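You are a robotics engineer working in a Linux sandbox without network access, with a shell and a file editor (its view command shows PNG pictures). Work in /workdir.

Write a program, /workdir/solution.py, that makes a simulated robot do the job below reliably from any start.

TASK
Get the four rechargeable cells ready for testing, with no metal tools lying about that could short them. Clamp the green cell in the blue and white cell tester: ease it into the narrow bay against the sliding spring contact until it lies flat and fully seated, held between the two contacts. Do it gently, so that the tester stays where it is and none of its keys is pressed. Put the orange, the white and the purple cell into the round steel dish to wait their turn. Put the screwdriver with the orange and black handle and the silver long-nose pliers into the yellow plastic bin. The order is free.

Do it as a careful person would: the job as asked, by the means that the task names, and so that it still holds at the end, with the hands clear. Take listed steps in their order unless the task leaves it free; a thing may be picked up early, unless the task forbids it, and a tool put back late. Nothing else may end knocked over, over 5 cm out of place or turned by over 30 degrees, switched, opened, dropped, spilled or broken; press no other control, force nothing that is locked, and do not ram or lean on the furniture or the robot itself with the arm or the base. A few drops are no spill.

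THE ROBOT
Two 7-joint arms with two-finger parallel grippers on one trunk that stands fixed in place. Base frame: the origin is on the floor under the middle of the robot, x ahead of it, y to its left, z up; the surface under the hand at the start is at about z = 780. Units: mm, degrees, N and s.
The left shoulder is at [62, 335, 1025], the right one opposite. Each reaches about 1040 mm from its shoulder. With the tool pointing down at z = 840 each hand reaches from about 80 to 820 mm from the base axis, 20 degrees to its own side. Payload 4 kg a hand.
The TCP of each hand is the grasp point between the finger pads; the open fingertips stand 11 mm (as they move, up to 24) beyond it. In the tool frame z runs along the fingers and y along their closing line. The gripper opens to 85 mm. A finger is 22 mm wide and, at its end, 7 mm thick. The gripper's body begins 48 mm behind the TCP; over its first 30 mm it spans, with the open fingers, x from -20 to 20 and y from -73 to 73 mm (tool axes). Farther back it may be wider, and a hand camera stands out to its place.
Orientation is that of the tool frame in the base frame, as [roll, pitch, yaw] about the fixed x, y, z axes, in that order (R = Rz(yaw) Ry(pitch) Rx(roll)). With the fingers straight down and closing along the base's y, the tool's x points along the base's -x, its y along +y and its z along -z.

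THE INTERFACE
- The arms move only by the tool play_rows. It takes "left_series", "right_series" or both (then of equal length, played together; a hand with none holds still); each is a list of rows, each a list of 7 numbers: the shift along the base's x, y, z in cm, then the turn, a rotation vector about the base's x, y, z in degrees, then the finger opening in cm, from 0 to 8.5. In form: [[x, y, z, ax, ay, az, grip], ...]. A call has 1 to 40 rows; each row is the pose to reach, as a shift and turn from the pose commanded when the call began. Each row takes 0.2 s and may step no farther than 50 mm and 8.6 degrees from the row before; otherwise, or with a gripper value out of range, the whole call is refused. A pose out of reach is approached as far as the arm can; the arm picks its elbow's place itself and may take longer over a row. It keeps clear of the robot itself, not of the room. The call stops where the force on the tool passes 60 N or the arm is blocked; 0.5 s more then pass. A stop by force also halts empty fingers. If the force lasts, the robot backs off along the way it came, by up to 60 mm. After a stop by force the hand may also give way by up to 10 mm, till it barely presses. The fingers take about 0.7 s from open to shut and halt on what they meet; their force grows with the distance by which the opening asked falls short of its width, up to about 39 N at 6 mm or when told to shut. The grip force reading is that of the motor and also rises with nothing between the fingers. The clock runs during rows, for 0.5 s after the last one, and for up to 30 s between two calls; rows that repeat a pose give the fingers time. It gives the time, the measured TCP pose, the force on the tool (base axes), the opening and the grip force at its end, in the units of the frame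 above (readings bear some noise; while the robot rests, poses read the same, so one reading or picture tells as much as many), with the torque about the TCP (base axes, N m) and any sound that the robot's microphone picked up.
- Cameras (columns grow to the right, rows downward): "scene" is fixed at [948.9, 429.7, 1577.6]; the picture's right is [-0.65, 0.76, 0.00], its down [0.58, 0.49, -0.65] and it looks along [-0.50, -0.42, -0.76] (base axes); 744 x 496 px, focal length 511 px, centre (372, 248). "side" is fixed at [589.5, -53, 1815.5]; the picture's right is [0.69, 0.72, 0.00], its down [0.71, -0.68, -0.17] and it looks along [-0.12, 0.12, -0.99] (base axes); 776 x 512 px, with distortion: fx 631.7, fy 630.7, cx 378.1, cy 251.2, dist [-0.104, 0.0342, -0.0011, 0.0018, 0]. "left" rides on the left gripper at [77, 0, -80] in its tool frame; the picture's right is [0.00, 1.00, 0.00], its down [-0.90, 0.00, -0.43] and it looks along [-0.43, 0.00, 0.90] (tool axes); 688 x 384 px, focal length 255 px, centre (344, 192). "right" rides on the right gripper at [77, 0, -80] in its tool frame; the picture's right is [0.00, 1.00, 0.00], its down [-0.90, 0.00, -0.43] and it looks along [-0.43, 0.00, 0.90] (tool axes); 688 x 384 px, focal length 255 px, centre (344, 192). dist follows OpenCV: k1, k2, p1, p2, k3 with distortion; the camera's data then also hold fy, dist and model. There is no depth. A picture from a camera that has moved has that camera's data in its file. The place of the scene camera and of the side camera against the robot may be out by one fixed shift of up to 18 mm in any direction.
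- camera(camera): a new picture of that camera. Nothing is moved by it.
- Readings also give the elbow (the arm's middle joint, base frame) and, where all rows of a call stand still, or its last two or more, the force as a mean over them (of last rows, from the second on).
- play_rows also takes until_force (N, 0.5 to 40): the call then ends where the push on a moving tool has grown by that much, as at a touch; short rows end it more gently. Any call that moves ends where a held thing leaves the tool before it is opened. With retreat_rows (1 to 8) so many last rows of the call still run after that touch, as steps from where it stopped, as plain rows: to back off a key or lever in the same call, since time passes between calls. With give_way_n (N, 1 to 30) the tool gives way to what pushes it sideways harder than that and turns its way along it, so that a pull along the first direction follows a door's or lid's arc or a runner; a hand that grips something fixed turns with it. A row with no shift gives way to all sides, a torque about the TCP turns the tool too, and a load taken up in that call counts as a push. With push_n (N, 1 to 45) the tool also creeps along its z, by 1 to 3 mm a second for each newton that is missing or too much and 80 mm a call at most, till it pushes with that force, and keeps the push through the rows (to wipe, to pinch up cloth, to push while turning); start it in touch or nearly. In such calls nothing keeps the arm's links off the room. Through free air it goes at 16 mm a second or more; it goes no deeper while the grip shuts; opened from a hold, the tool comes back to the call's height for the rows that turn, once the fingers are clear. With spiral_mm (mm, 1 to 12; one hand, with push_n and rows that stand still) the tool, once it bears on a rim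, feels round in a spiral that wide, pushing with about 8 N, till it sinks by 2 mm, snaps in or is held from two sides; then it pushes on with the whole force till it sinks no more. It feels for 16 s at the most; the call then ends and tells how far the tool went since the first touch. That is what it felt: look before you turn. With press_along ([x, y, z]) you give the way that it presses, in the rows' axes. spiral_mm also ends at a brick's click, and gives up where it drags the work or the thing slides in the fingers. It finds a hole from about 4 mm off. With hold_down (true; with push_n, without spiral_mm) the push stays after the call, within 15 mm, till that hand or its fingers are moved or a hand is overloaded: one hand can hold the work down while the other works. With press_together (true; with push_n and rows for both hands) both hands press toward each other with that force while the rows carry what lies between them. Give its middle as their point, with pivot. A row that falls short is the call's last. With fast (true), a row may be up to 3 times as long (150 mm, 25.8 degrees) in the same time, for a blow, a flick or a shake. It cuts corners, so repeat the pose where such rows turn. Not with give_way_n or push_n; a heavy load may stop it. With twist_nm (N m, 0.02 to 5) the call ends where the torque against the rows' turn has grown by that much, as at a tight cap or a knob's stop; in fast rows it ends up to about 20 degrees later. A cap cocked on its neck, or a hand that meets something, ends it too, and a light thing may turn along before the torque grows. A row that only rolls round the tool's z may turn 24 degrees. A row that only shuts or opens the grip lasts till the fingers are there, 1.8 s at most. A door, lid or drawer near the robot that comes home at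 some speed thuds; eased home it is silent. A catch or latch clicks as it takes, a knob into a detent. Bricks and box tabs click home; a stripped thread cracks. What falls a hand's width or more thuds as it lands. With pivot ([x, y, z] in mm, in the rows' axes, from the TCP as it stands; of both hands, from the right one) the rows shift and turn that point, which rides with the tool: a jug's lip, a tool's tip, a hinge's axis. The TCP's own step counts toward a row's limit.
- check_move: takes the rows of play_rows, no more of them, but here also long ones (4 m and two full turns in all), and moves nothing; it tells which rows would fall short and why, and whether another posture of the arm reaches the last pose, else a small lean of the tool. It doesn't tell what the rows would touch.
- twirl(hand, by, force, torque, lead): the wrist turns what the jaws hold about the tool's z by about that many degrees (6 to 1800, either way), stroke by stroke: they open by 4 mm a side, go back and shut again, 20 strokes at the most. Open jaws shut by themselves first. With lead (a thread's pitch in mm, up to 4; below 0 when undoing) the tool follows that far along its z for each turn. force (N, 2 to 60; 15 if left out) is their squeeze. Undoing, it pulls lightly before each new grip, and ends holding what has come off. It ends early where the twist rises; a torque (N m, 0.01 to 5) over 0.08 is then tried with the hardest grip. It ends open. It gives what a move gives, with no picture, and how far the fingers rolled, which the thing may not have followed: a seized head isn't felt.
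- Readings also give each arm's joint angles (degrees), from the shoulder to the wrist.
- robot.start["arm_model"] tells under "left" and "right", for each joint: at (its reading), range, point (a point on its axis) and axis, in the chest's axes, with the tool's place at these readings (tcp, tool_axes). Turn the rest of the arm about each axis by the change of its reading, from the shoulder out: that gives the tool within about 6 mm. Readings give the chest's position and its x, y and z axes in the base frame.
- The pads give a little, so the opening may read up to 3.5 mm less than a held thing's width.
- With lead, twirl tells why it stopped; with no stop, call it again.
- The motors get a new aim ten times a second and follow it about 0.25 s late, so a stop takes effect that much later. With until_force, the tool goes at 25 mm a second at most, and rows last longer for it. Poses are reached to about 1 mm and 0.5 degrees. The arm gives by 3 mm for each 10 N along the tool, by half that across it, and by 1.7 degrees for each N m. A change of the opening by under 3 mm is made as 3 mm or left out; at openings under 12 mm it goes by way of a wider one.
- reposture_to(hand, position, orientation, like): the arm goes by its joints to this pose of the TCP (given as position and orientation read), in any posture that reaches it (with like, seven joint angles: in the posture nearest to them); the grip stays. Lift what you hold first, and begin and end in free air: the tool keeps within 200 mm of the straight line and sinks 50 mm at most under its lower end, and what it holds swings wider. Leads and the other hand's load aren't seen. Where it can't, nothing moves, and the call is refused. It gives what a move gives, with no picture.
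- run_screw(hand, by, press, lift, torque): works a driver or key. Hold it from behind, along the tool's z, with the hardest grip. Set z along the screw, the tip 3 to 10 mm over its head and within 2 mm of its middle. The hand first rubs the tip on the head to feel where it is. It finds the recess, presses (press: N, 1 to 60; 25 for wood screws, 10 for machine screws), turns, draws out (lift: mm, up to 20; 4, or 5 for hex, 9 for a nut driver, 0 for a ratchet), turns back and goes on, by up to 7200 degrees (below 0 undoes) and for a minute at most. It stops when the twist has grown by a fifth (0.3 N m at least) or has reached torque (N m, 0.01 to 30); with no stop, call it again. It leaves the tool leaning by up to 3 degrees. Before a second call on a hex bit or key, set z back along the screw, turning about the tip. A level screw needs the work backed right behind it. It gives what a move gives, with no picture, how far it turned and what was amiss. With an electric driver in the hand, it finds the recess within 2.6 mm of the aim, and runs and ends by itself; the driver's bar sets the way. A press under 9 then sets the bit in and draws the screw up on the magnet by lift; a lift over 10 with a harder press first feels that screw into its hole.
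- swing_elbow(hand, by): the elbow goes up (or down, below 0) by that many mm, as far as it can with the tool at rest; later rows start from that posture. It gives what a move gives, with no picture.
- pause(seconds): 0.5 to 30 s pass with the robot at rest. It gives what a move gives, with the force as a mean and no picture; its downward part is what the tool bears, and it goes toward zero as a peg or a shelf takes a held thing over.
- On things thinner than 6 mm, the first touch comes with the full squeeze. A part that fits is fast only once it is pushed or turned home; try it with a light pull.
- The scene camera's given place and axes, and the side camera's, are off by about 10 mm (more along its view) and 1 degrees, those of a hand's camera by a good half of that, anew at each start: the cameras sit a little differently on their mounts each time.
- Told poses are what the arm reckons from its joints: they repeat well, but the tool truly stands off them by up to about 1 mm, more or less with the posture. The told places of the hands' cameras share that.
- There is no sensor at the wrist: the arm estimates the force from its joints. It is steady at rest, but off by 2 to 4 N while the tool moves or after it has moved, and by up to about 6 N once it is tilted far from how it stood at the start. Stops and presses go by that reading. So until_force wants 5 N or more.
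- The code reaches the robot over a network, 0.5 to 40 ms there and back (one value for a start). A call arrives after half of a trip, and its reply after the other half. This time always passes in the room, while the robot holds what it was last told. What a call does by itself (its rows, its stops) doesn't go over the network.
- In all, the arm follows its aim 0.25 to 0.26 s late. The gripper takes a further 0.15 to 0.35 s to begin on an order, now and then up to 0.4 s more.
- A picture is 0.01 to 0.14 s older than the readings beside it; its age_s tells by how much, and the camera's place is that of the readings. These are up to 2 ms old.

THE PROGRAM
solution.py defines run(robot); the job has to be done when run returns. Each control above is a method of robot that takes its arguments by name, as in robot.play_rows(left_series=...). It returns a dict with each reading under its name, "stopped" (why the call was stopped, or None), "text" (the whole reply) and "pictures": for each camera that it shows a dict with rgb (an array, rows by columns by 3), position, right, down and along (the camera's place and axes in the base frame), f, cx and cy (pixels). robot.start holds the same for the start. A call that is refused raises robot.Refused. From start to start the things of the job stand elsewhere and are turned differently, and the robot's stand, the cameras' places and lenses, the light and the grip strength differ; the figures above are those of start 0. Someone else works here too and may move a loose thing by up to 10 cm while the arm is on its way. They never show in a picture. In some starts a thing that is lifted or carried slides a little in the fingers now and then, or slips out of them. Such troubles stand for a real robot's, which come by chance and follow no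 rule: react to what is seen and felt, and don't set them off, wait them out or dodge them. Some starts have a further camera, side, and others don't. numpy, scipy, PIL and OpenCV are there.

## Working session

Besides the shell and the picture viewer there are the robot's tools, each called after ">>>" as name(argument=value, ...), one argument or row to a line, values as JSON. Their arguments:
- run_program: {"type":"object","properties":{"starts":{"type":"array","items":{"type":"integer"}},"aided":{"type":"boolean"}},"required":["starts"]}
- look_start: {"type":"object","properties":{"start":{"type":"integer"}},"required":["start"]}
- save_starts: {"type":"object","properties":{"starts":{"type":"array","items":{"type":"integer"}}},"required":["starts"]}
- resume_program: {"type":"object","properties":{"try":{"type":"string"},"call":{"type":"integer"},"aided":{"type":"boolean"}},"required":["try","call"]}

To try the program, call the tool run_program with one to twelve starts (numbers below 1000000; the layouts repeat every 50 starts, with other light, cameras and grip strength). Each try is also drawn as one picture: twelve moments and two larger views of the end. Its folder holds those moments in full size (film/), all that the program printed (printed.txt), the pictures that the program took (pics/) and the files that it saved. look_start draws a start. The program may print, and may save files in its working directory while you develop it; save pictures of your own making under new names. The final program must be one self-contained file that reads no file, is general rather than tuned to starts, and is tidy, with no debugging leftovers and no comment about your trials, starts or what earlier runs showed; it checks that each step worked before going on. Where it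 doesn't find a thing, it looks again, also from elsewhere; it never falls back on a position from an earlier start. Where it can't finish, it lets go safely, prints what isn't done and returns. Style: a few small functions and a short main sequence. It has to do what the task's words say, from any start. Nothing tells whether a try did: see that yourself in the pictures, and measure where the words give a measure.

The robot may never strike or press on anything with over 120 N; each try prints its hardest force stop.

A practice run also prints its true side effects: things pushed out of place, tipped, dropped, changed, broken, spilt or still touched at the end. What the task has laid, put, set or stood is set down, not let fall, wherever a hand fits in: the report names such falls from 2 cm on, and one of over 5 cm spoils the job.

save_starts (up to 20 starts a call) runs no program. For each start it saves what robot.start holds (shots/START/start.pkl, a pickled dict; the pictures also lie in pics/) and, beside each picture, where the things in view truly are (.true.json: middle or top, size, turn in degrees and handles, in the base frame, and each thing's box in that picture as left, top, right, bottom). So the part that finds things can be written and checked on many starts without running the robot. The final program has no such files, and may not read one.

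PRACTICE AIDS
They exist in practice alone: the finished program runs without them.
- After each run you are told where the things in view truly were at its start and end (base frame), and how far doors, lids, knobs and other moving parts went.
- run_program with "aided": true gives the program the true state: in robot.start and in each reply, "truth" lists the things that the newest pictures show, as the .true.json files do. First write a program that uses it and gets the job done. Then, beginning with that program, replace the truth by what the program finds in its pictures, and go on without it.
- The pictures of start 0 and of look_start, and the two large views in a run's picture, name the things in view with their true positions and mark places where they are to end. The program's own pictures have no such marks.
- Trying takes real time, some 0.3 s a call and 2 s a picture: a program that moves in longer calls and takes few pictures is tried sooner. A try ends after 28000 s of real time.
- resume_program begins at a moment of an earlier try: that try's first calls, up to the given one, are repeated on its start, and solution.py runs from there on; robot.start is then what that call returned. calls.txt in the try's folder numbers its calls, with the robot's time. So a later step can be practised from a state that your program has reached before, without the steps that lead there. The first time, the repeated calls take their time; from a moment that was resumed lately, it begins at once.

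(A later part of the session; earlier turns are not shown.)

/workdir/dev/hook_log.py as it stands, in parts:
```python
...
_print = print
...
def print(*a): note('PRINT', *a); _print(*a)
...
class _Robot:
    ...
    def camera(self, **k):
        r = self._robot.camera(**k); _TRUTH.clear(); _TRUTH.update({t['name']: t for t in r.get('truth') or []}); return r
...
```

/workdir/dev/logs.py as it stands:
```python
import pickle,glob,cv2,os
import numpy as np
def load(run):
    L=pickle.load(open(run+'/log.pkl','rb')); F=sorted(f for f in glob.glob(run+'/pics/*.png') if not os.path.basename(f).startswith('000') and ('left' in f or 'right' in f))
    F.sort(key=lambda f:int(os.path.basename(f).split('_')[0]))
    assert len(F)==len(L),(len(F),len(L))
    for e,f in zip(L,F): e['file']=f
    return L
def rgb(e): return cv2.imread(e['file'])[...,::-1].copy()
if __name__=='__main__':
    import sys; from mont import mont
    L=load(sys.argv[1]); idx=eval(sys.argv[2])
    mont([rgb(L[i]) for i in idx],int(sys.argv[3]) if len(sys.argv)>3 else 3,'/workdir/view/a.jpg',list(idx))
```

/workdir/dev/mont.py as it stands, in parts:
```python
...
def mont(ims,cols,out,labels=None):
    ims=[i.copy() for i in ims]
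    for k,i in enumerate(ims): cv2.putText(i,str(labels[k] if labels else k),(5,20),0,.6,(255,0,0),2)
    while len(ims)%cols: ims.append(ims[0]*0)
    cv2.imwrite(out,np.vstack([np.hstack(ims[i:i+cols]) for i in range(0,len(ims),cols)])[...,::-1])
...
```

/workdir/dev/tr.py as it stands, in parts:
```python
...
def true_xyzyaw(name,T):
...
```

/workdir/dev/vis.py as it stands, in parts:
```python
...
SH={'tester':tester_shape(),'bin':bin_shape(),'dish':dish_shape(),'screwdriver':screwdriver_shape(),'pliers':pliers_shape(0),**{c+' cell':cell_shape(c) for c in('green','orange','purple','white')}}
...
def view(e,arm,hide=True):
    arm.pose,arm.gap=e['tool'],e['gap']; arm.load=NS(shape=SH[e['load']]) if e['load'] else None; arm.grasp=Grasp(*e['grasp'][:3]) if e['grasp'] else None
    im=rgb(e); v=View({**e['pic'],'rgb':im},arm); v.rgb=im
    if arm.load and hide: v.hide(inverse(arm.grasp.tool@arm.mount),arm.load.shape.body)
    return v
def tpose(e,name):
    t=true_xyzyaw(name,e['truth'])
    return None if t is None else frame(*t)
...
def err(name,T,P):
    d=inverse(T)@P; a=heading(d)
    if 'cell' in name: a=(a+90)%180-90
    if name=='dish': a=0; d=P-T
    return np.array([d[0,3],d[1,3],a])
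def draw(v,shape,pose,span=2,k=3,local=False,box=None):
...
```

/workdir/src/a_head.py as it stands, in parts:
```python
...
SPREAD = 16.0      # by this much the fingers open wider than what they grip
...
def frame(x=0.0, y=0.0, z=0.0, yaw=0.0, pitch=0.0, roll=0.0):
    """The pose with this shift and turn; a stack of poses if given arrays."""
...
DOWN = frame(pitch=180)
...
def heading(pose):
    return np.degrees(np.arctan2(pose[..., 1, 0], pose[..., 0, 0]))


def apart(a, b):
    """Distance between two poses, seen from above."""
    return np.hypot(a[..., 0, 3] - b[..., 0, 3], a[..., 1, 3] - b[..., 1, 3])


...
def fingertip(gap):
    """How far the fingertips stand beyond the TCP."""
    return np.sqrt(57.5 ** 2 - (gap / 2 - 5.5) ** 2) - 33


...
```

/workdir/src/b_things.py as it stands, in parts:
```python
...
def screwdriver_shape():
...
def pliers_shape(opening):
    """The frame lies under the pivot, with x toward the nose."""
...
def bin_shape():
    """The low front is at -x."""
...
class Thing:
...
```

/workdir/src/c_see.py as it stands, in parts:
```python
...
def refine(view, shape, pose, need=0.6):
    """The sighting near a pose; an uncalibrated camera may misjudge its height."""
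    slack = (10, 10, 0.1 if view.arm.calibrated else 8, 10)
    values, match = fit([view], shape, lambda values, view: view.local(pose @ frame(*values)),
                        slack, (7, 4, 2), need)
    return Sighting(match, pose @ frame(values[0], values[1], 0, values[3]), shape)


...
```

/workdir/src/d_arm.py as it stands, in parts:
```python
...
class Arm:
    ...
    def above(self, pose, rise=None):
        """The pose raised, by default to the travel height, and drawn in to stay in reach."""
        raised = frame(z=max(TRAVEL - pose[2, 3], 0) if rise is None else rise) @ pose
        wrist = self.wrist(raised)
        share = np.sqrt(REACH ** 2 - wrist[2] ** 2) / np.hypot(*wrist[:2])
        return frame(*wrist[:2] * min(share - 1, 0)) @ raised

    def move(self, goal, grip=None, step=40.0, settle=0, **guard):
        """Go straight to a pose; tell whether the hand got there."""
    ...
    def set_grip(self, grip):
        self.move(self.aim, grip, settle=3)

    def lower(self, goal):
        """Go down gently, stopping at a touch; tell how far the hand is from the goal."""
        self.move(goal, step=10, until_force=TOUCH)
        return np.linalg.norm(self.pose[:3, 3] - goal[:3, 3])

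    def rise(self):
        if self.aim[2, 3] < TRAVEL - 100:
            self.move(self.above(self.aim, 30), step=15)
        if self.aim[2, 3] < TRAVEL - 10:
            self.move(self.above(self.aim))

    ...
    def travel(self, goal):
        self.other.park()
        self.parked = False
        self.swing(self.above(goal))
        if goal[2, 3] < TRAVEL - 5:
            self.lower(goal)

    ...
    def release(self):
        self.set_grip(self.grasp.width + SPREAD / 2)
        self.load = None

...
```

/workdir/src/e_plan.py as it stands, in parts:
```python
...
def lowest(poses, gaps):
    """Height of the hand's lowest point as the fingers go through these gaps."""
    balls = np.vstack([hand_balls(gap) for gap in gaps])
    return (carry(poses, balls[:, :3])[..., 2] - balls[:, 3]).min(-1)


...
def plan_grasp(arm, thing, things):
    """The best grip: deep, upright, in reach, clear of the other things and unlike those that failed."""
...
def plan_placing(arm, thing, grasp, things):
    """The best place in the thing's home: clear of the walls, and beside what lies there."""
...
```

View /workdir/view/a.jpg

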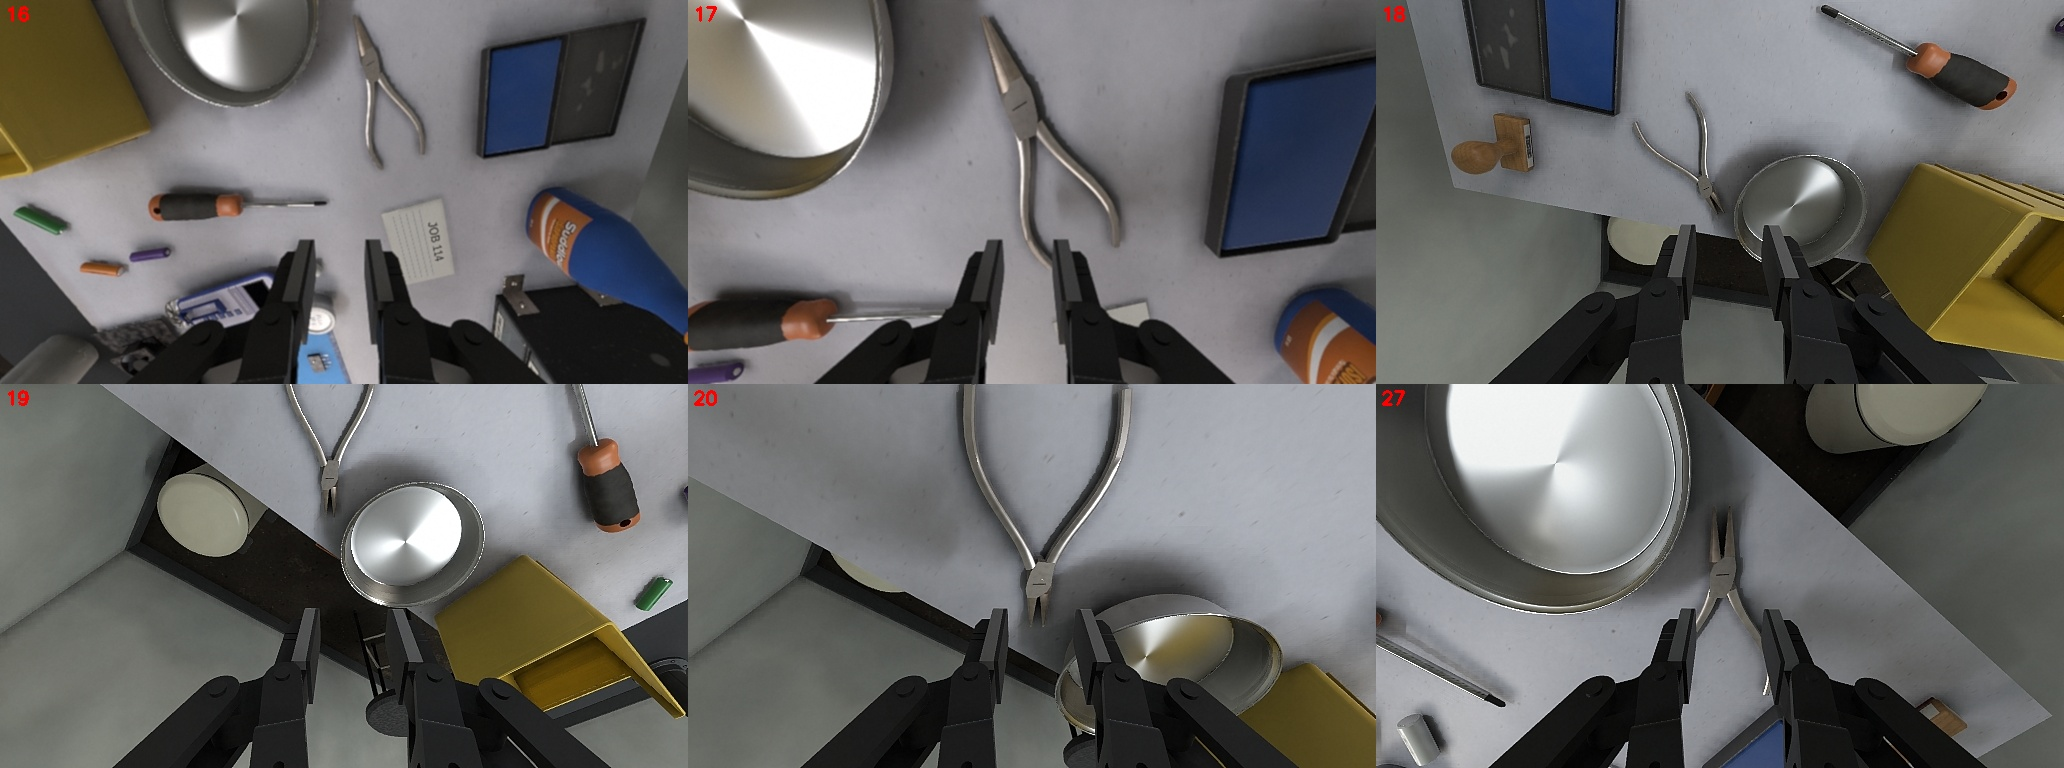

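```bash
cd /workdir; cat dev/tr.py; cat > dev/d1.py <<'E'
from vis import *
L=load('/workdir/runs/012_start4')
out=[]
for i in (16,17):
    e=L[i]; arm=NS(mount=e['mount'],calibrated=True); v=view(e,arm)
    print(e['truth']['long-nose pliers'] if 'long-nose pliers' in e['truth'] else [k for k in e['truth']])
    T=tpose(e,'pliers'); s=refine(v,SH['pliers'],T); print(s.match,err('pliers',T,s.pose))
    out+=[draw(v,SH['pliers'],T,box=600),draw(v,SH['pliers'],s.pose,box=600)]
mont(out,4,'/workdir/view/a.jpg',['t','e','t','e'])
E
cd dev; python3 d1.py; grep -h -A12 "JOB pliers" ../runs/01[01]*/log.txt | grep -E "set_grip|GRASP" | cut -c1-150 | head -80
```

```text
import numpy as np
NAMES={'green cell':'green rechargeable cell','orange cell':'orange rechargeable cell','white cell':'white rechargeable cell','purple cell':'purple rechargeable cell',
 'tester':'cell tester bay','dish':'steel parts dish','bin':'hardware bin','screwdriver':'cross screwdriver','pliers':'long-nose pliers'}
def true_xyzyaw(name,T):
    t=T.get(NAMES[name])
    if t is None: return None
    c=np.array(t.get('centre',t.get('top')),float); yaw=t['yaw']
    d=lambda a:np.array([np.cos(np.radians(a)),np.sin(np.radians(a)),0])
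    z=c[2]-{'screwdriver':15,'pliers':3.5,'dish':21,'bin':62,'tester':18}.get(name,7)
    if name=='screwdriver': c=c-58*d(yaw)
    elif name=='pliers': c=c+28.2*d(yaw+90)+20.3*d(yaw+180); yaw+=102.4
    elif name=='tester': yaw+=89.5
    else: yaw+=90
    return c[0],c[1],z,yaw
{'name': 'long-nose pliers', 'centre': [710.0, 40.0, 783.0], 'size': [60.0, 143.0, 7.0], 'yaw': 0.0, 'tilt': 0, 'foot_top_z': [780.0, 787.0]}
0.8170113754893981 [-2.50604671 -4.65734146 -0.21233315]
{'name': 'long-nose pliers', 'centre': [710.0, 40.0, 783.0], 'size': [60.0, 143.0, 7.0], 'yaw': 0.0, 'tilt': 0, 'foot_top_z': [780.0, 787.0]}
0.8010864246212023 [-2.93574685 -4.52850865 -0.61485945]
   109.3 left transfer/pick_up/set_grip/move [734.9 157.8 989.8] gap 22.8 F [ 0.   0.9 -0.4] j7 111.9  
   121.3 left transfer/pick_up/set_grip/move [776.4 147.2 806.8] gap 6.3 F [-0.6 -0.5  0.3] j7 113.0  
   107.9 left transfer/pick_up/set_grip/move [767.5 131.9 990.1] gap 33.1 F [-0.8  0.1  0.3] j7 77.7  
   119.6 left transfer/pick_up/set_grip/move [811.4 118.3 808.4] gap 0.0 F [-0.3 -0.2  2. ] j7 76.8  
   115.8 left transfer/pick_up/set_grip/move [713.9 181.5 990.1] gap 32.8 F [0.4 0.7 0.1] j7 56.7  
   126.5 left transfer/pick_up/set_grip/move [739.4 175.2 806. ] gap 16.3 F [ 0.8 -0.5  2.3] j7 57.5  
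   115.8 left transfer/pick_up/set_grip/move [703.7  87.5 989.7] gap 22.0 F [ 0.7 -0.8 -0.9] j7 51.5  
   126.7 left transfer/pick_up/set_grip/move [745.8  73.  805.6] gap 7.2 F [ 0.6 -1.1  0.9] j7 52.7  
   120.1 left transfer/pick_up/set_grip/move [731.1 173.7 990. ] gap 33.6 F [-0.2  1.7  0.2] j7 -115.0  
   131.1 left transfer/pick_up/set_grip/move [775.1 165.7 806.2] gap 16.0 F [-0.5  0.6  0.8] j7 -113.1  
   117.9 left transfer/pick_up/set_grip/move [739.3 204.9 989.7] gap 33.6 F [-0.2  1.4 -0.4] j7 -118.3  
   128.7 left transfer/pick_up/set_grip/move [785.9 199.2 806.4] gap 16.3 F [-2.3  1.5  2.5] j7 -116.5  
   118.6 left transfer/pick_up/set_grip/move [679.4  88.7 989.9] gap 33.6 F [-0.2  0.2  0.4] j7 42.3  
   129.2 left transfer/pick_up/set_grip/move [679.1  88.6 804.9] gap 16.3 F [ 0.8 -0.2  3.1] j7 43.6  
   118.3 left transfer/pick_up/set_grip/move [745.2 175.7 990.3] gap 32.8 F [-0.9 -2.2 -0.7] j7 66.9  
   129.3 left transfer/pick_up/set_grip/move [789.4 166.2 809.4] gap 0.0 F [-1.2  0.   1.5] j7 67.2  
   131.2 left transfer/transfer/set_grip/move [787.8 165.3 807.7] gap 32.8 F [-1.5 -0.9  1. ] j7 67.1  
   116.8 left transfer/pick_up/set_grip/move [780.2 138.8 989.8] gap 33.2 F [-0.2  2.9  0.3] j7 -24.5  
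   127.5 left transfer/pick_up/set_grip/move [813.9 127.7 806.4] gap 16.3 F [-1.8  2.6  2.2] j7 -24.6  
   117.6 left transfer/pick_up/set_grip/move [697.   82.5 990.1] gap 33.6 F [-1.5 -0.2  0.4] j7 57.6  
   128.8 left transfer/pick_up/set_grip/move [738.7  64.9 805.6] gap 16.8 F [-2.1 -0.7  1.9] j7 57.2  
   117.5 left transfer/pick_up/set_grip/move [688.2  71.4 989.6] gap 33.1 F [-0.5  1.4  0.6] j7 57.7  
   128.5 left transfer/pick_up/set_grip/move [724.1  57.  806.6] gap 16.6 F [0.7 1.3 2.6] j7 58.6  
   121.1 left transfer/pick_up/set_grip/move [704.1  78.1 989.8] gap 32.8 F [-1.  -1.   0.4] j7 -111.5  
   132.2 left transfer/pick_up/set_grip/move [746.6  61.4 807.1] gap 15.9 F [ 0.3 -1.   2.2] j7 -110.9  
   116.8 left transfer/pick_up/set_grip/move [742.6 254.1 989.7] gap 22.8 F [0.1 0.1 0.3] j7 -11.3  
   127.6 left transfer/pick_up/set_grip/move [790.5 247.5 805.4] gap 6.4 F [ 0.3 -1.8  1.9] j7 -11.6  
   116.9 left transfer/pick_up/set_grip/move [706.7 152.5 989.9] gap 32.8 F [0.2 0.2 1.3] j7 -16.4  
   127.9 left transfer/pick_up/set_grip/move [747.8 141.  805. ] gap 16.5 F [ 0.8 -0.6  0.2] j7 -16.2  
```

View /workdir/view/a.jpg

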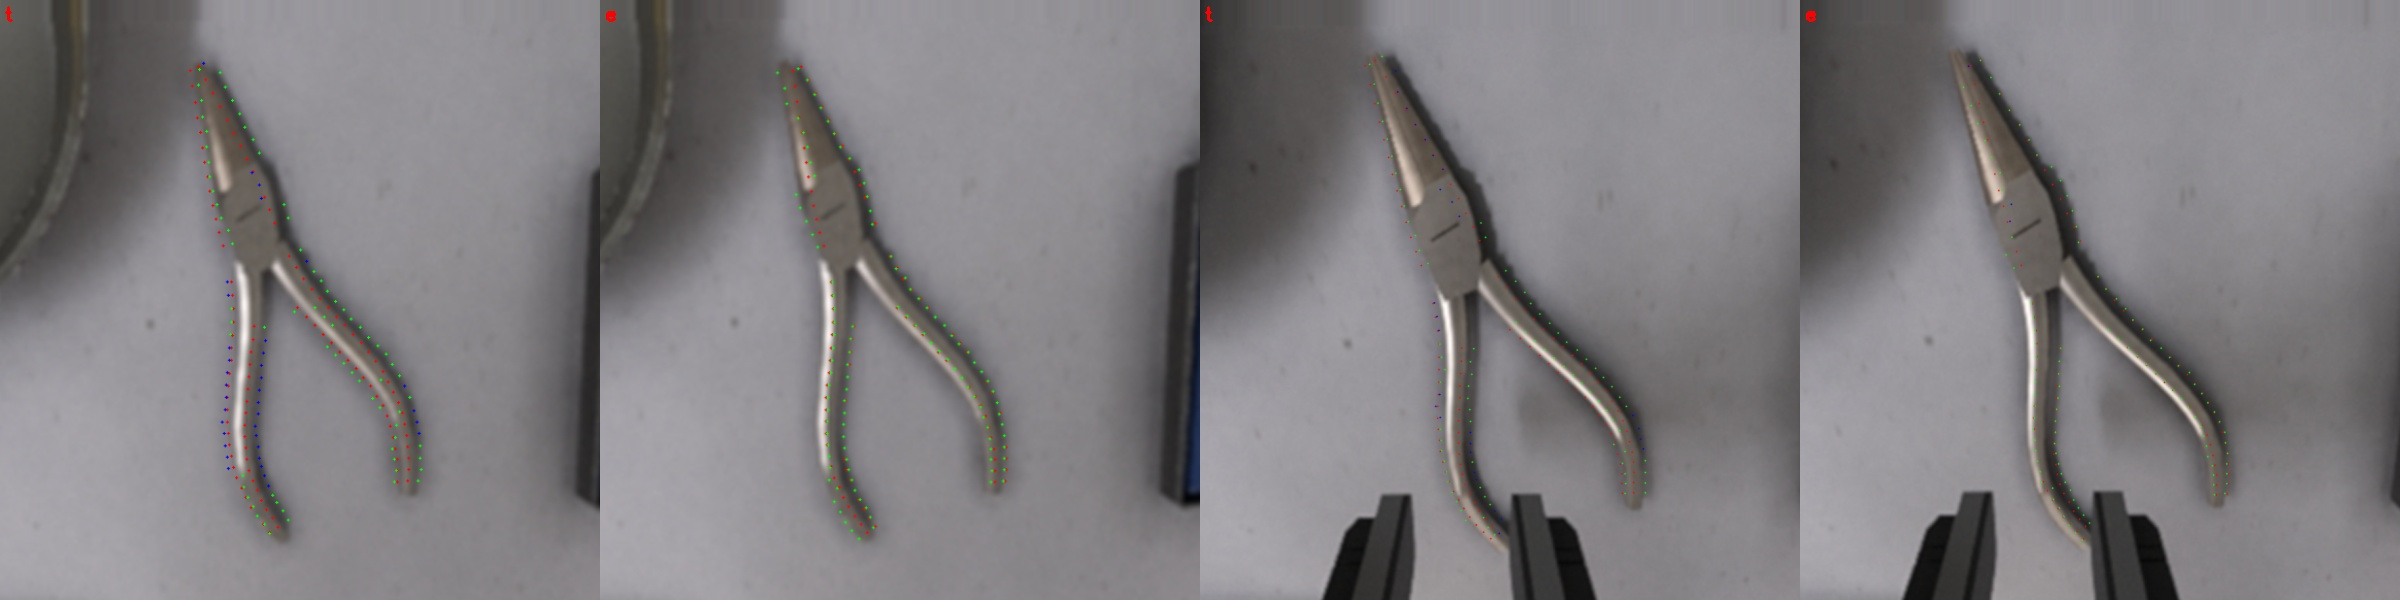

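```bash
cd /workdir; cat dev/build.sh; cat > dev/hook_exp1.py <<'E'

# ======== grip experiment
import random
def run(robot):
    robot = _Robot(robot)
    left, right = arms = Arm(robot, 'left'), Arm(robot, 'right')
    left.other, right.other = right, left
    tub = Thing('bin', bin_shape()); pl = Thing('pliers', pliers_shape(0), home=tub); sd = Thing('screwdriver', screwdriver_shape(), home=tub)
    arm = left
    def T(name):
        t = true_xyzyaw(name, _TRUTH); return t and frame(t[0], t[1], 780, t[3])
    def snap(): robot.camera(camera='scene'); return _TRUTH.get('long-nose pliers')
    try:
        snap(); sd.pose, tub.pose, pl.pose = T('screwdriver'), T('bin'), T('pliers')
        g = plan_grasp(arm, sd, [tub]); arm.travel(arm.above(sd.pose @ g.tool)); arm.set_grip(48); arm.lower(sd.pose @ g.tool); arm.load, arm.grasp = sd, g; arm.set_grip(0); arm.rise()
        p = plan_placing(arm, sd, g, [tub]); arm.travel(arm.above(tub.pose @ p.tool)); arm.lower(tub.pose @ p.tool); arm.release(); arm.rise()
        HOME = frame(540, -5, 780, 170)
        def tool(x, y, yaw, w, tip, pitch=0, roll=0):
            t = frame(x, y, 3.5, yaw, pitch, roll) @ DOWN @ frame(z=-fingertip(w))
            return frame(z=tip - lowest(t[None], (w, w + SPREAD))[0]) @ t
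        GR = {'pivot': (-3, 0, 0, 17), 'h57': (-57, 22.6, -22, 7), 'h76': (-76, 28, -8, 7), 'both': (-82, 0, 0, 61)}
        def trial(kind, tip, off, pitch, roll, soft, quiet=False):
            P = T('pliers'); x, y, yaw, w = GR[kind]
            t = frame(y=off) @ tool(x, y, yaw, w, tip, pitch, roll)
            if apart(arm.aim, P @ t) > 150 or abs((heading(arm.aim @ DOWN) - heading(P @ t @ DOWN) + 180) % 360 - 180) > 60: arm.travel(arm.above(P @ t))
            arm.move(arm.above(P @ t, 15), grip=w + SPREAD + (8 if kind == 'both' else 0), settle=1); arm.lower(P @ t); z0 = arm.pose[2, 3] - (P @ t)[2, 3]
            if soft: arm.set_grip(w - soft)
            else: arm.set_grip(0)
            g0, z1, gf = arm.gap, arm.pose[2, 3] - (P @ t)[2, 3], arm.reply['left_grasp_force']
            ok = g0 > w - 5 and g0 > 2; g1 = 0; tilt = None
            if ok:
                arm.move(arm.above(arm.aim, 30), step=15); arm.move(HOME @ frame(z=70) @ t); g1 = arm.gap
                arm.move(HOME @ frame(z=25) @ t); e = snap(); tilt = e and e['tilt']
                arm.lower(HOME @ frame(z=1) @ t)
            arm.set_grip(w + 10); arm.move(arm.above(arm.aim, 40)); e = snap()
            if e is None: arm.move(frame(-60, 150, 100) @ arm.aim); e = snap()
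            _print(kind, 'tip', tip, 'off', off, 'p', pitch, 'r', roll, 'soft', soft, '->', 'OK  ' if ok and g1 > w - 5 and g1 > 2 else 'FAIL', g0, g1, 'gf', gf, 'z', round(z0, 1), round(z1, 1), 'tilt', tilt, 'moved', round(float(apart(T('pliers'), HOME if ok else P))), e['size'], 'reset' if quiet else '')
            return e
        snap(); e = trial('pivot', 0.5, 0, 0, 0, 0)
        for c in TRIALS:
            for _ in range(3):
                if e['size'][0] > 62 or apart(T('pliers'), HOME) > 25: e = trial('both' if e['size'][0] > 62 else 'pivot', 0.5, 0, 0, 0, 0, True)
            e = trial(*c)
    except Exception: _print(_tb.format_exc())
    open('log.txt', 'w').write('\n'.join(_OUT) + '\n')
TRIALS = [(k, tip, off, 0, 0, 0) for tip in (1.0, -0.7, 2.2) for off in (0, 3.5, -3.5) for k in ('pivot', 'h57', 'h76', 'both')]
E
dev/build.sh tr hook_log hook_exp1
```

```text
#!/bin/bash
cd /workdir
cat src/a_head.py src/b_things.py src/c_see.py src/d_arm.py src/e_plan.py src/f_job.py > solution.py
for h in "$@"; do cat dev/$h.py >> solution.py; done
python3 -c "import ast;ast.parse(open('solution.py').read())"; wc -l solution.py
1039 solution.py
```

>>> run_program(
  starts=[4],
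  aided=true,
)

```text
start 4: the program ran to its end; ended at 487 s after 422 calls; force stops 0; side effects: none; picture: runs/013_start4/film.png
truly, at the start (base frame, mm): green rechargeable cell middle [260.0, -38.0, 787.0], turned -138.0 degrees; cell tester bay top [414.0, -207.0, 798.0], turned -78.0 degrees; orange rechargeable cell middle [291.0, -122.0, 787.0], turned 71.0 degrees; steel parts dish middle [578.0, 127.0, 801.0], turned 7.0 degrees; white rechargeable cell middle [575.0, -159.0, 787.0], turned -147.0 degrees; purple rechargeable cell middle [370.0, -110.0, 787.0], turned -90.0 degrees; cross screwdriver middle [519.0, -56.0, 795.0], turned -10.0 degrees; hardware bin middle [335.0, 115.0, 842.0], turned -90.0 degrees; long-nose pliers middle [710.0, 40.0, 783.0], turned 0.0 degrees; tester off button middle [408.0, -229.0, 800.0], slid to -0.0 (shut 0.0, open 2.0); tester zero button middle [420.0, -226.0, 800.0], slid to -0.0 (shut 0.0, open 2.0); tester hold button middle [432.0, -225.0, 800.0], slid to -0.0 (shut 0.0, open 2.0); tester test button middle [445.0, -223.0, 800.0], slid to -0.0 (shut 0.0, open 2.0); tester on button middle [459.0, -221.0, 800.0], slid to -0.0 (shut 0.0, open 2.0); inlet wire middle [314.0, -343.0, 817.0]; earth wire middle [325.0, -333.0, 806.0]
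truly, at the end (base frame, mm): green rechargeable cell middle [260.0, -38.0, 787.0], turned -138.0 degrees; cell tester bay top [414.0, -207.0, 798.0], turned -78.0 degrees; orange rechargeable cell middle [291.0, -122.0, 787.0], turned 71.0 degrees; steel parts dish middle [561.0, 128.0, 801.0], turned -4.0 degrees; white rechargeable cell middle [575.0, -159.0, 787.0], turned -147.0 degrees; purple rechargeable cell middle [370.0, -110.0, 787.0], turned -90.0 degrees; cross screwdriver middle [347.0, 122.0, 799.0], turned 28.0 degrees; hardware bin middle [335.0, 115.0, 842.0], turned -90.0 degrees; long-nose pliers middle [572.0, 4.0, 783.0], turned 70.0 degrees; pliers handle middle [573.0, -21.0, 784.0], turned to -0.0 degrees (shut 0.0, open 28.0); index card middle [730.0, -160.0, 781.0], turned -82.0 degrees; ink pad middle [870.0, 10.0, 788.0], turned -90.0 degrees; lid middle [571.0, -246.0, 806.0], turned -90.0 degrees; flux tub middle [571.0, -246.0, 794.0], turned -90.0 degrees; blue and white cell tester middle [455.0, -209.0, 795.0], turned -90.0 degrees; tester on button middle [459.0, -221.0, 800.0], slid to -0.0 (shut 0.0, open 2.0)
truly, parts that move: tester off button slides from 0 (shut) to 2 (open) mm: -0 at the start, -0 to -0 on the way, -0 at the end; tester zero button slides from 0 (shut) to 2 (open) mm: -0 at the start, -0 to -0 on the way, -0 at the end; tester hold button slides from 0 (shut) to 2 (open) mm: -0 at the start, -0 to -0 on the way, -0 at the end; tester test button slides from 0 (shut) to 2 (open) mm: -0 at the start, -0 to -0 on the way, -0 at the end; tester on button slides from 0 (shut) to 2 (open) mm: -0 at the start, -0 to -0 on the way, -0 at the end; pliers handle turns from 0 (shut) to 28 (open) degrees: -0 at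 the start, -0 to 3.8 on the way, -0 at the end; alcohol spray trigger turns from 0 (shut) to 20 (open) degrees: -0 at the start, -0 to -0 on the way, -0 at the end
5 tilt 0 moved 1 [60.0, 143.0, 7.0] 
h57 tip -0.7 off 0 p 0 r 0 soft 0 -> OK   6.4 6.4 gf 25.7 z 0.0 0.2 tilt 0 moved 1 [60.0, 143.0, 7.0] 
h76 tip -0.7 off 0 p 0 r 0 soft 0 -> OK   7.2 7.2 gf 26.1 z 0.2 0.4 tilt 0 moved 3 [60.0, 143.0, 7.0] 
both tip -0.7 off 0 p 0 r 0 soft 0 -> OK   62.1 62.1 gf 25.7 z -2.1 0.3 tilt 0 moved 2 [60.0, 143.0, 7.0] 
pivot tip -0.7 off 3.5 p 0 r 0 soft 0 -> OK   16.3 16.3 gf 25.7 z -0.5 0.4 tilt 0 moved 4 [60.0, 143.0, 7.0] 
h57 tip -0.7 off 3.5 p 0 r 0 soft 0 -> OK   6.7 6.7 gf 25.9 z 0.1 0.3 tilt 0 moved 3 [60.0, 143.0, 7.0] 
h76 tip -0.7 off 3.5 p 0 r 0 soft 0 -> OK   7.2 7.2 gf 25.9 z 0.0 0.3 tilt 0 moved 0 [60.0, 143.0, 7.0] 
both tip -0.7 off 3.5 p 0 r 0 soft 0 -> OK   62.4 62.4 gf 24.9 z -1.8 0.5 tilt 0 moved 1 [60.0, 143.0, 7.0] 
pivot tip -0.7 off -3.5 p 0 r 0 soft 0 -> OK   16.3 16.3 gf 25.7 z -0.6 0.6 tilt 0 moved 2 [60.0, 143.0, 7.0] 
h57 tip -0.7 off -3.5 p 0 r 0 soft 0 -> OK   6.4 6.4 gf 9.7 z 0.0 0.3 tilt 0 moved 1 [60.0, 143.0, 7.0] 
h76 tip -0.7 off -3.5 p 0 r 0 soft 0 -> OK   7.2 7.2 gf 25.7 z 0.1 0.4 tilt 0 moved 4 [60.0, 143.0, 7.0] 
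both tip -0.7 off -3.5 p 0 r 0 soft 0 -> OK   62.1 62.1 gf 25.4 z -2.3 0.6 tilt 0 moved 1 [60.0, 143.0, 7.0] 
pivot tip 2.2 off 0 p 0 r 0 soft 0 -> OK   16.3 16.3 gf 25.6 z -2.6 -2.5 tilt 0 moved 1 [60.0, 143.0, 7.0] 
h57 tip 2.2 off 0 p 0 r 0 soft 0 -> OK   6.4 6.4 gf 25.3 z -2.8 -2.0 tilt 0 moved 1 [60.0, 143.0, 7.0] 
h76 tip 2.2 off 0 p 0 r 0 soft 0 -> OK   7.2 7.2 gf 25.7 z -2.7 -2.5 tilt 0 moved 1 [60.0, 143.0, 7.0] 
both tip 2.2 off 0 p 0 r 0 soft 0 -> OK   62.1 62.1 gf 25.5 z -2.3 -2.4 tilt 0 moved 1 [60.0, 143.0, 7.0] 
pivot tip 2.2 off 3.5 p 0 r 0 soft 0 -> OK   16.3 16.3 gf 25.8 z -2.8 -2.5 tilt 0 moved 4 [60.0, 143.0, 7.0] 
h57 tip 2.2 off 3.5 p 0 r 0 soft 0 -> OK   6.4 6.4 gf 25.5 z -2.7 -2.5 tilt 0 moved 4 [60.0, 143.0, 7.0] 
h76 tip 2.2 off 3.5 p 0 r 0 soft 0 -> OK   7.2 7.2 gf 25.8 z -2.6 -2.5 tilt 1 moved 1 [60.0, 143.0, 7.0] 
both tip 2.2 off 3.5 p 0 r 0 soft 0 -> OK   62.4 62.4 gf 25.7 z -2.3 -2.5 tilt 0 moved 2 [60.0, 143.0, 7.0] 
pivot tip 2.2 off -3.5 p 0 r 0 soft 0 -> OK   16.3 16.3 gf 25.9 z -2.8 -2.4 tilt 0 moved 2 [60.0, 143.0, 7.0] 
h57 tip 2.2 off -3.5 p 0 r 0 soft 0 -> OK   6.4 6.4 gf 24.7 z -2.4 -2.3 tilt 0 moved 1 [60.0, 143.0, 7.0] 
h76 tip 2.2 off -3.5 p 0 r 0 soft 0 -> OK   7.2 7.2 gf 25.9 z -2.4 -2.4 tilt 0 moved 4 [60.0, 143.0, 7.0] 
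both tip 2.2 off -3.5 p 0 r 0 soft 0 -> OK   62.4 62.4 gf 25.4 z -2.7 -2.0 tilt 0 moved 2 [60.0, 143.0, 7.0]
```

```bash
cd /workdir; cat runs/013_start4/printed.txt | head -16; sed -n 14,60p runs/013_start4/log.txt | cut -c1-220; grep -n "stopped\|ended" runs/013_start4/log.txt | cut -c1-250 | head -20
```

```text
pivot tip 0.5 off 0 p 0 r 0 soft 0 -> OK   16.3 16.3 gf 25.6 z -0.1 0.2 tilt 0 moved 1 [60.0, 143.0, 7.0] 
pivot tip 1.0 off 0 p 0 r 0 soft 0 -> OK   16.3 16.3 gf 25.7 z 0.2 0.1 tilt 1 moved 1 [60.0, 143.0, 7.0] 
h57 tip 1.0 off 0 p 0 r 0 soft 0 -> OK   6.4 6.4 gf 25.5 z -0.1 0.0 tilt 0 moved 3 [60.0, 143.0, 7.0] 
h76 tip 1.0 off 0 p 0 r 0 soft 0 -> OK   7.2 7.2 gf 25.7 z -0.7 0.3 tilt 3 moved 3 [60.0, 143.0, 7.0] 
both tip 1.0 off 0 p 0 r 0 soft 0 -> OK   62.4 61.6 gf 25.6 z 0.2 0.2 tilt 11 moved 8 [60.0, 143.0, 7.0] 
pivot tip 1.0 off 3.5 p 0 r 0 soft 0 -> OK   16.3 16.3 gf 26.0 z -2.1 -1.3 tilt 0 moved 4 [60.0, 143.0, 7.0] 
h57 tip 1.0 off 3.5 p 0 r 0 soft 0 -> OK   6.7 6.7 gf 25.6 z -1.6 -1.3 tilt 0 moved 4 [60.0, 143.0, 7.0] 
h76 tip 1.0 off 3.5 p 0 r 0 soft 0 -> OK   7.2 7.2 gf 25.7 z -1.7 -1.5 tilt 0 moved 1 [60.0, 143.0, 7.0] 
both tip 1.0 off 3.5 p 0 r 0 soft 0 -> OK   62.4 62.4 gf 25.8 z -2.0 -1.2 tilt 0 moved 1 [60.0, 143.0, 7.0] 
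pivot tip 1.0 off -3.5 p 0 r 0 soft 0 -> OK   16.3 16.3 gf 26.2 z -1.7 -1.2 tilt 0 moved 4 [60.0, 143.0, 7.0] 
h57 tip 1.0 off -3.5 p 0 r 0 soft 0 -> OK   6.4 6.4 gf 24.7 z -1.8 -1.5 tilt 0 moved 1 [60.0, 143.0, 7.0] 
h76 tip 1.0 off -3.5 p 0 r 0 soft 0 -> OK   7.2 7.2 gf 26.0 z -1.5 -1.3 tilt 0 moved 5 [60.0, 143.0, 7.0] 
both tip 1.0 off -3.5 p 0 r 0 soft 0 -> OK   62.1 62.1 gf 25.6 z -1.8 -1.3 tilt 0 moved 1 [60.0, 143.0, 7.0] 
pivot tip -0.7 off 0 p 0 r 0 soft 0 -> OK   16.3 16.3 gf 25.7 z -0.6 0.5 tilt 0 moved 1 [60.0, 143.0, 7.0] 
h57 tip -0.7 off 0 p 0 r 0 soft 0 -> OK   6.4 6.4 gf 25.7 z 0.0 0.2 tilt 0 moved 1 [60.0, 143.0, 7.0] 
h76 tip -0.7 off 0 p 0 r 0 soft 0 -> OK   7.2 7.2 gf 26.1 z 0.2 0.4 tilt 0 moved 3 [60.0, 143.0, 7.0] 
   46.9 left run/rise/move [293.7  99.7 990.2] gap 40.3 F [1.  1.1 0.5] j7 -66.9  
   53.8 left run/trial/travel/swing [677.2  70.3 989.9] gap 40.3 F [0.  0.6 0.6] j7 57.0  
   55.5 left run/trial/move [690.1  65.  819.6] gap 33.3 F [-0.2  0.1  0.4] j7 58.3  
   56.6 left run/trial/lower/move [690.2  64.9 804.8] gap 33.3 F [0.6 0.1 2.9] j7 58.4  
   58.5 left run/trial/set_grip/move [690.2  64.9 805.1] gap 16.3 F [1.1 0.2 3.4] j7 58.4  
   59.6 left run/trial/move [689.8  65.5 834.7] gap 16.3 F [ 0.4 -0.1 -1.2] j7 58.1  
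   62.1 left run/trial/move [542.7  -4.5 874.9] gap 16.3 F [ 0.4 -0.4  0.7] j7 -11.6  
   63.0 left run/trial/move [543.3  -4.8 829.2] gap 16.3 F [0.6 0.4 1.5] j7 -10.6  
   64.5 left run/trial/lower/move [542.3  -5.6 805.4] gap 16.3 F [1.3 0.2 2. ] j7 -9.5  
   66.2 left run/trial/set_grip/move [542.2  -5.7 805.8] gap 26.9 F [0.8 0.4 1.9] j7 -9.8  
   67.2 left run/trial/move [542.7  -4.9 845.3] gap 26.9 F [ 0.1 -0.4  1.8] j7 -10.9  
   68.1 left run/trial/move [541.8  -6.9 820.2] gap 32.8 F [ 0.5 -0.5  0.9] j7 -10.6  
   69.2 left run/trial/lower/move [542.1  -6.5 805.6] gap 32.8 F [-0.2 -0.4  1. ] j7 -10.3  
   70.9 left run/trial/set_grip/move [541.9  -6.5 805.5] gap 16.3 F [-1.   0.   1.7] j7 -10.6  
   72.0 left run/trial/move [542.3  -6.6 835.2] gap 16.3 F [ 0.4 -0.7 -1.6] j7 -11.5  
   72.9 left run/trial/move [542.2  -5.7 875.5] gap 16.3 F [ 0.9  0.  -0.2] j7 -11.2  
   73.8 left run/trial/move [543.4  -5.8 830.6] gap 16.3 F [0.1 0.  1.2] j7 -10.3  
   75.3 left run/trial/lower/move [542.4  -4.9 806.2] gap 16.3 F [0.1 0.  1.2] j7 -9.9  
   77.0 left run/trial/set_grip/move [542.4  -5.  806.4] gap 27.5 F [ 0.1 -0.3  2.2] j7 -9.9  
   77.9 left run/trial/move [542.6  -5.7 846.9] gap 27.5 F [ 0.2 -0.5 -1.2] j7 -11.1  
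   79.5 left run/trial/move [591.7 -36.3 819.5] gap 23.7 F [-0.1 -0.4  2.6] j7 6.0  
   80.6 left run/trial/lower/move [591.9 -36.7 805.4] gap 23.7 F [ 0.1 -0.1  2.3] j7 6.1  
   82.3 left run/trial/set_grip/move [591.9 -36.8 805.5] gap 6.4 F [-0.2 -0.8  2.1] j7 6.1  
   83.4 left run/trial/move [591.6 -37.2 835.5] gap 6.4 F [ 1.1  0.8 -1.1] j7 6.5  
   84.3 left run/trial/move [592.1 -37.  875.4] gap 6.4 F [-0.7  0.1 -0.5] j7 6.2  
   85.2 left run/trial/move [592.2 -37.2 829.5] gap 6.4 F [1.3 0.4 1.4] j7 6.8  
   86.7 left run/trial/lower/move [592.4 -37.5 805.8] gap 6.4 F [ 0.6 -0.7  1.7] j7 7.0  
   88.4 left run/trial/set_grip/move [592.1 -37.5 806.6] gap 16.8 F [ 0.2 -1.1  1.5] j7 7.0  
   89.3 left run/trial/move [592.3 -36.2 846.6] gap 16.8 F [-0.1  0.3  0.1] j7 6.4  
   90.7 left run/trial/move [610.1 -46.6 820.4] gap 22.7 F [-0.3  0.2  0.6] j7 -8.9  
   91.8 left run/trial/lower/move [610.5 -47.  804.8] gap 22.7 F [-0.4 -0.4  2.1] j7 -8.7  
   93.5 left run/trial/set_grip/move [610.1 -46.9 805.8] gap 7.2 F [0.3 0.  2.5] j7 -8.7  
   94.6 left run/trial/move [610.3 -46.7 835.4] gap 7.2 F [-0.1 -0.7 -0.5] j7 -9.3  
   95.5 left run/trial/move [609.5 -45.4 874.8] gap 7.2 F [ 0.3 -0.1  0.2] j7 -8.4  
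   96.4 left run/trial/move [610.1 -46.2 830.3] gap 7.2 F [ 0.2 -0.3  0.2] j7 -7.1  
   97.9 left run/trial/lower/move [610.2 -45.7 807.1] gap 7.2 F [ 0.7 -0.5  2.9] j7 -6.8  
   99.6 left run/trial/set_grip/move [610.3 -45.7 806.5] gap 17.3 F [ 0.3 -0.7  2. ] j7 -6.8  
   100.6 left run/trial/move [609.6 -45.5 846.5] gap 17.3 F [ 1.1 -0.7  0.5] j7 -7.6  
   102.3 left run/trial/move [621.3 -18.2 814.8] gap 85.1 F [-0.1 -1.3  1.9] j7 -10.6  
   103.4 left run/trial/lower/move [621.1 -18.5 800. ] gap 85.1 F [0.5 0.7 1.8] j7 -10.4  
   105.3 left run/trial/set_grip/move [621.1 -18.5 800. ] gap 62.4 F [0.6 0.8 1.7] j7 -10.4  
   106.4 left run/trial/move [621.4 -19.  830.4] gap 62.1 F [-0.8 -0.9  0.3] j7 -11.0  
   107.5 left run/trial/move [620.9 -18.9 869.8] gap 61.6 F [ 0.4 -0.3  0.5] j7 -12.4  
   108.4 left run/trial/move [620.8 -19.5 824.6] gap 61.6 F [ 0.2 -0.3  1.5] j7 -11.8  
   110.0 left run/trial/lower/move [620.9 -20.6 808.9] gap 41.9 F [0.3 0.5 4.4] j7 -11.6 stopped in row 3 (left hand): the held thing left the tool; the commanded pose is now the  
   112.9 left run/trial/set_grip/move [620.9 -19.7 810.3] gap 71.5 F [ 0.6 -0.9  1.1] j7 -11.4  
   113.8 left run/trial/move [620.9 -19.4 847.7] gap 71.5 F [ 0.2  0.2 -1.3] j7 -12.2  
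11:   42.7 left run/lower/move [294.1  98.9 813.5] gap 33.6 F [-0.8  0.1  2.2] j7 -86.4 stopped in row 18 (left hand): the force on the tool changed by as much as was asked; the  
58:   110.0 left run/trial/lower/move [620.9 -20.6 808.9] gap 41.9 F [0.3 0.5 4.4] j7 -11.6 stopped in row 3 (left hand): the held thing left the tool; the commanded pose is now the  
```

```bash
cd /workdir; grep -n "14[5-9]\.\|151\." runs/012_start4/calls.txt; cat > solution.py <<'E'
def show(robot, tag):
    r = robot.camera(camera='right'); print(tag, [(t['name'], t.get('centre'), t.get('yaw')) for t in r['truth'] if 'pliers' in t['name']])
def run(robot):
    show(robot, 'before')
    for g in (2.0, 1.7, 1.4, 1.1, 0.8, 0.5, 0.0):
        r = robot.play_rows(right_series=[[0, 0, 0, 0, 0, 0, g]] * 4)
        print(g, r['right_finger_gap'], r['right_grasp_force'], r['right_force'], r['right_position'])
        show(robot, g)
E
```

```text
44:44 146.3 s play_rows
45:45 146.4 s camera
46:46 147.3 s play_rows
47:47 149.4 s play_rows
48:48 151.7 s play_rows
```

>>> resume_program(
  try="012_start4",
  call=47,
  aided=true,
)

```text
start 4: the program ran to its end; ended at 162 s after 15 calls; force stops 0; side effects: none; picture: runs/014_start4/film.png
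truly, at the start (base frame, mm): green rechargeable cell middle [260.0, -38.0, 787.0], turned -138.0 degrees; cell tester bay top [414.0, -207.0, 798.0], turned -78.0 degrees; orange rechargeable cell middle [291.0, -122.0, 787.0], turned 71.0 degrees; steel parts dish middle [578.0, 127.0, 801.0], turned 7.0 degrees; white rechargeable cell middle [575.0, -159.0, 787.0], turned -147.0 degrees; purple rechargeable cell middle [370.0, -110.0, 787.0], turned -90.0 degrees; cross screwdriver middle [519.0, -56.0, 795.0], turned -10.0 degrees; hardware bin middle [335.0, 115.0, 842.0], turned -90.0 degrees; long-nose pliers middle [710.0, 40.0, 783.0], turned 0.0 degrees; tester off button middle [408.0, -229.0, 800.0], slid to -0.0 (shut 0.0, open 2.0); tester zero button middle [420.0, -226.0, 800.0], slid to -0.0 (shut 0.0, open 2.0); tester hold button middle [432.0, -225.0, 800.0], slid to -0.0 (shut 0.0, open 2.0); tester test button middle [445.0, -223.0, 800.0], slid to -0.0 (shut 0.0, open 2.0); tester on button middle [459.0, -221.0, 800.0], slid to -0.0 (shut 0.0, open 2.0); inlet wire middle [314.0, -343.0, 817.0]; earth wire middle [325.0, -333.0, 806.0]
truly, at the end (base frame, mm): green rechargeable cell middle [260.0, -38.0, 787.0], turned -138.0 degrees; cell tester bay top [414.0, -207.0, 798.0], turned -78.0 degrees; orange rechargeable cell middle [291.0, -122.0, 787.0], turned 71.0 degrees; steel parts dish middle [578.0, 127.0, 801.0], turned 7.0 degrees; white rechargeable cell middle [575.0, -159.0, 787.0], turned -147.0 degrees; purple rechargeable cell middle [370.0, -110.0, 787.0], turned -90.0 degrees; cross screwdriver middle [519.0, -56.0, 795.0], turned -10.0 degrees; hardware bin middle [335.0, 115.0, 842.0], turned -90.0 degrees;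 long-nose pliers middle [721.0, 115.0, 783.0], turned 32.0 degrees; pliers handle middle [698.0, 92.0, 784.0], turned to 10.8 degrees (shut 0.0, open 28.0); ink pad middle [870.0, 10.0, 788.0], turned -90.0 degrees; index card middle [730.0, -160.0, 781.0], turned -82.0 degrees; rubber stamp middle [910.0, 120.0, 819.0], turned -90.0 degrees; alcohol spray middle [890.0, -130.0, 892.0], turned -90.0 degrees; lid middle [571.0, -246.0, 806.0], turned -90.0 degrees; flux tub middle [571.0, -246.0, 794.0], turned -90.0 degrees
truly, parts that move: tester off button slides from 0 (shut) to 2 (open) mm: -0 at the start, -0 to -0 on the way, -0 at the end; tester zero button slides from 0 (shut) to 2 (open) mm: -0 at the start, -0 to -0 on the way, -0 at the end; tester hold button slides from 0 (shut) to 2 (open) mm: -0 at the start, -0 to -0 on the way, -0 at the end; tester test button slides from 0 (shut) to 2 (open) mm: -0 at the start, -0 to -0 on the way, -0 at the end; tester on button slides from 0 (shut) to 2 (open) mm: -0 at the start, -0 to -0 on the way, -0 at the end; pliers handle turns from 0 (shut) to 28 (open) degrees: -0 at the start, -0 to 10.8 on the way, 10.8 at the end; alcohol spray trigger turns from 0 (shut) to 20 (open) degrees: -0 at the start, -0 to -0 on the way, -0 at the end
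before [('long-nose pliers', [721.0, 115.0, 783.0], 32.0), ('pliers handle', [698.0, 92.0, 784.0], None)]
2.0 20.3 0.1 [3.7, -0.5, 5.7] [684.0, 5.8, 804.7]
2.0 [('long-nose pliers', [721.0, 115.0, 783.0], 32.0), ('pliers handle', [698.0, 92.0, 784.0], None)]
1.7 16.3 0.0 [4.2, -1.2, 5.4] [684.3, 5.8, 804.8]
1.7 [('long-nose pliers', [721.0, 115.0, 783.0], 32.0), ('pliers handle', [698.0, 92.0, 784.0], None)]
1.4 13.6 0.1 [3.8, -0.6, 4.9] [684.5, 5.7, 804.8]
1.4 [('long-nose pliers', [721.0, 115.0, 783.0], 32.0), ('pliers handle', [698.0, 92.0, 784.0], None)]
1.1 10.4 0.1 [3.6, 1.3, 5.7] [684.6, 5.9, 804.8]
1.1 [('long-nose pliers', [721.0, 115.0, 783.0], 32.0), ('pliers handle', [698.0, 92.0, 784.0], None)]
0.8 6.7 0.0 [2.8, 0.3, 5.5] [684.3, 6.0, 804.8]
0.8 [('long-nose pliers', [721.0, 115.0, 783.0], 32.0), ('pliers handle', [698.0, 92.0, 784.0], None)]
0.5 5.1 0.0 [2.0, 0.1, 7.5] [684.5, 6.3, 804.6]
0.5 [('long-nose pliers', [721.0, 115.0, 783.0], 32.0), ('pliers handle', [698.0, 92.0, 784.0], None)]
0.0 0.0 18.7 [2.0, 0.5, 5.1] [684.4, 6.3, 804.3]
0.0 [('long-nose pliers', [721.0, 115.0, 783.0], 32.0), ('pliers handle', [698.0, 92.0, 784.0], None)]
```

```bash
cd /workdir; cat > solution.py <<'E'
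def show(robot, tag):
    r = robot.camera(camera='right'); print(tag, r['right_position'], [(t['name'], t.get('centre'), t.get('yaw')) for t in r['truth'] if 'pliers' in t['name']])
def run(robot):
    show(robot, 'before')
    for k in range(8):
        r = robot.play_rows(right_series=[[0, 0, -0.5, 0, 0, 0, 2.3]], until_force=9)
        show(robot, k)
E
```

```text
(no output)
```

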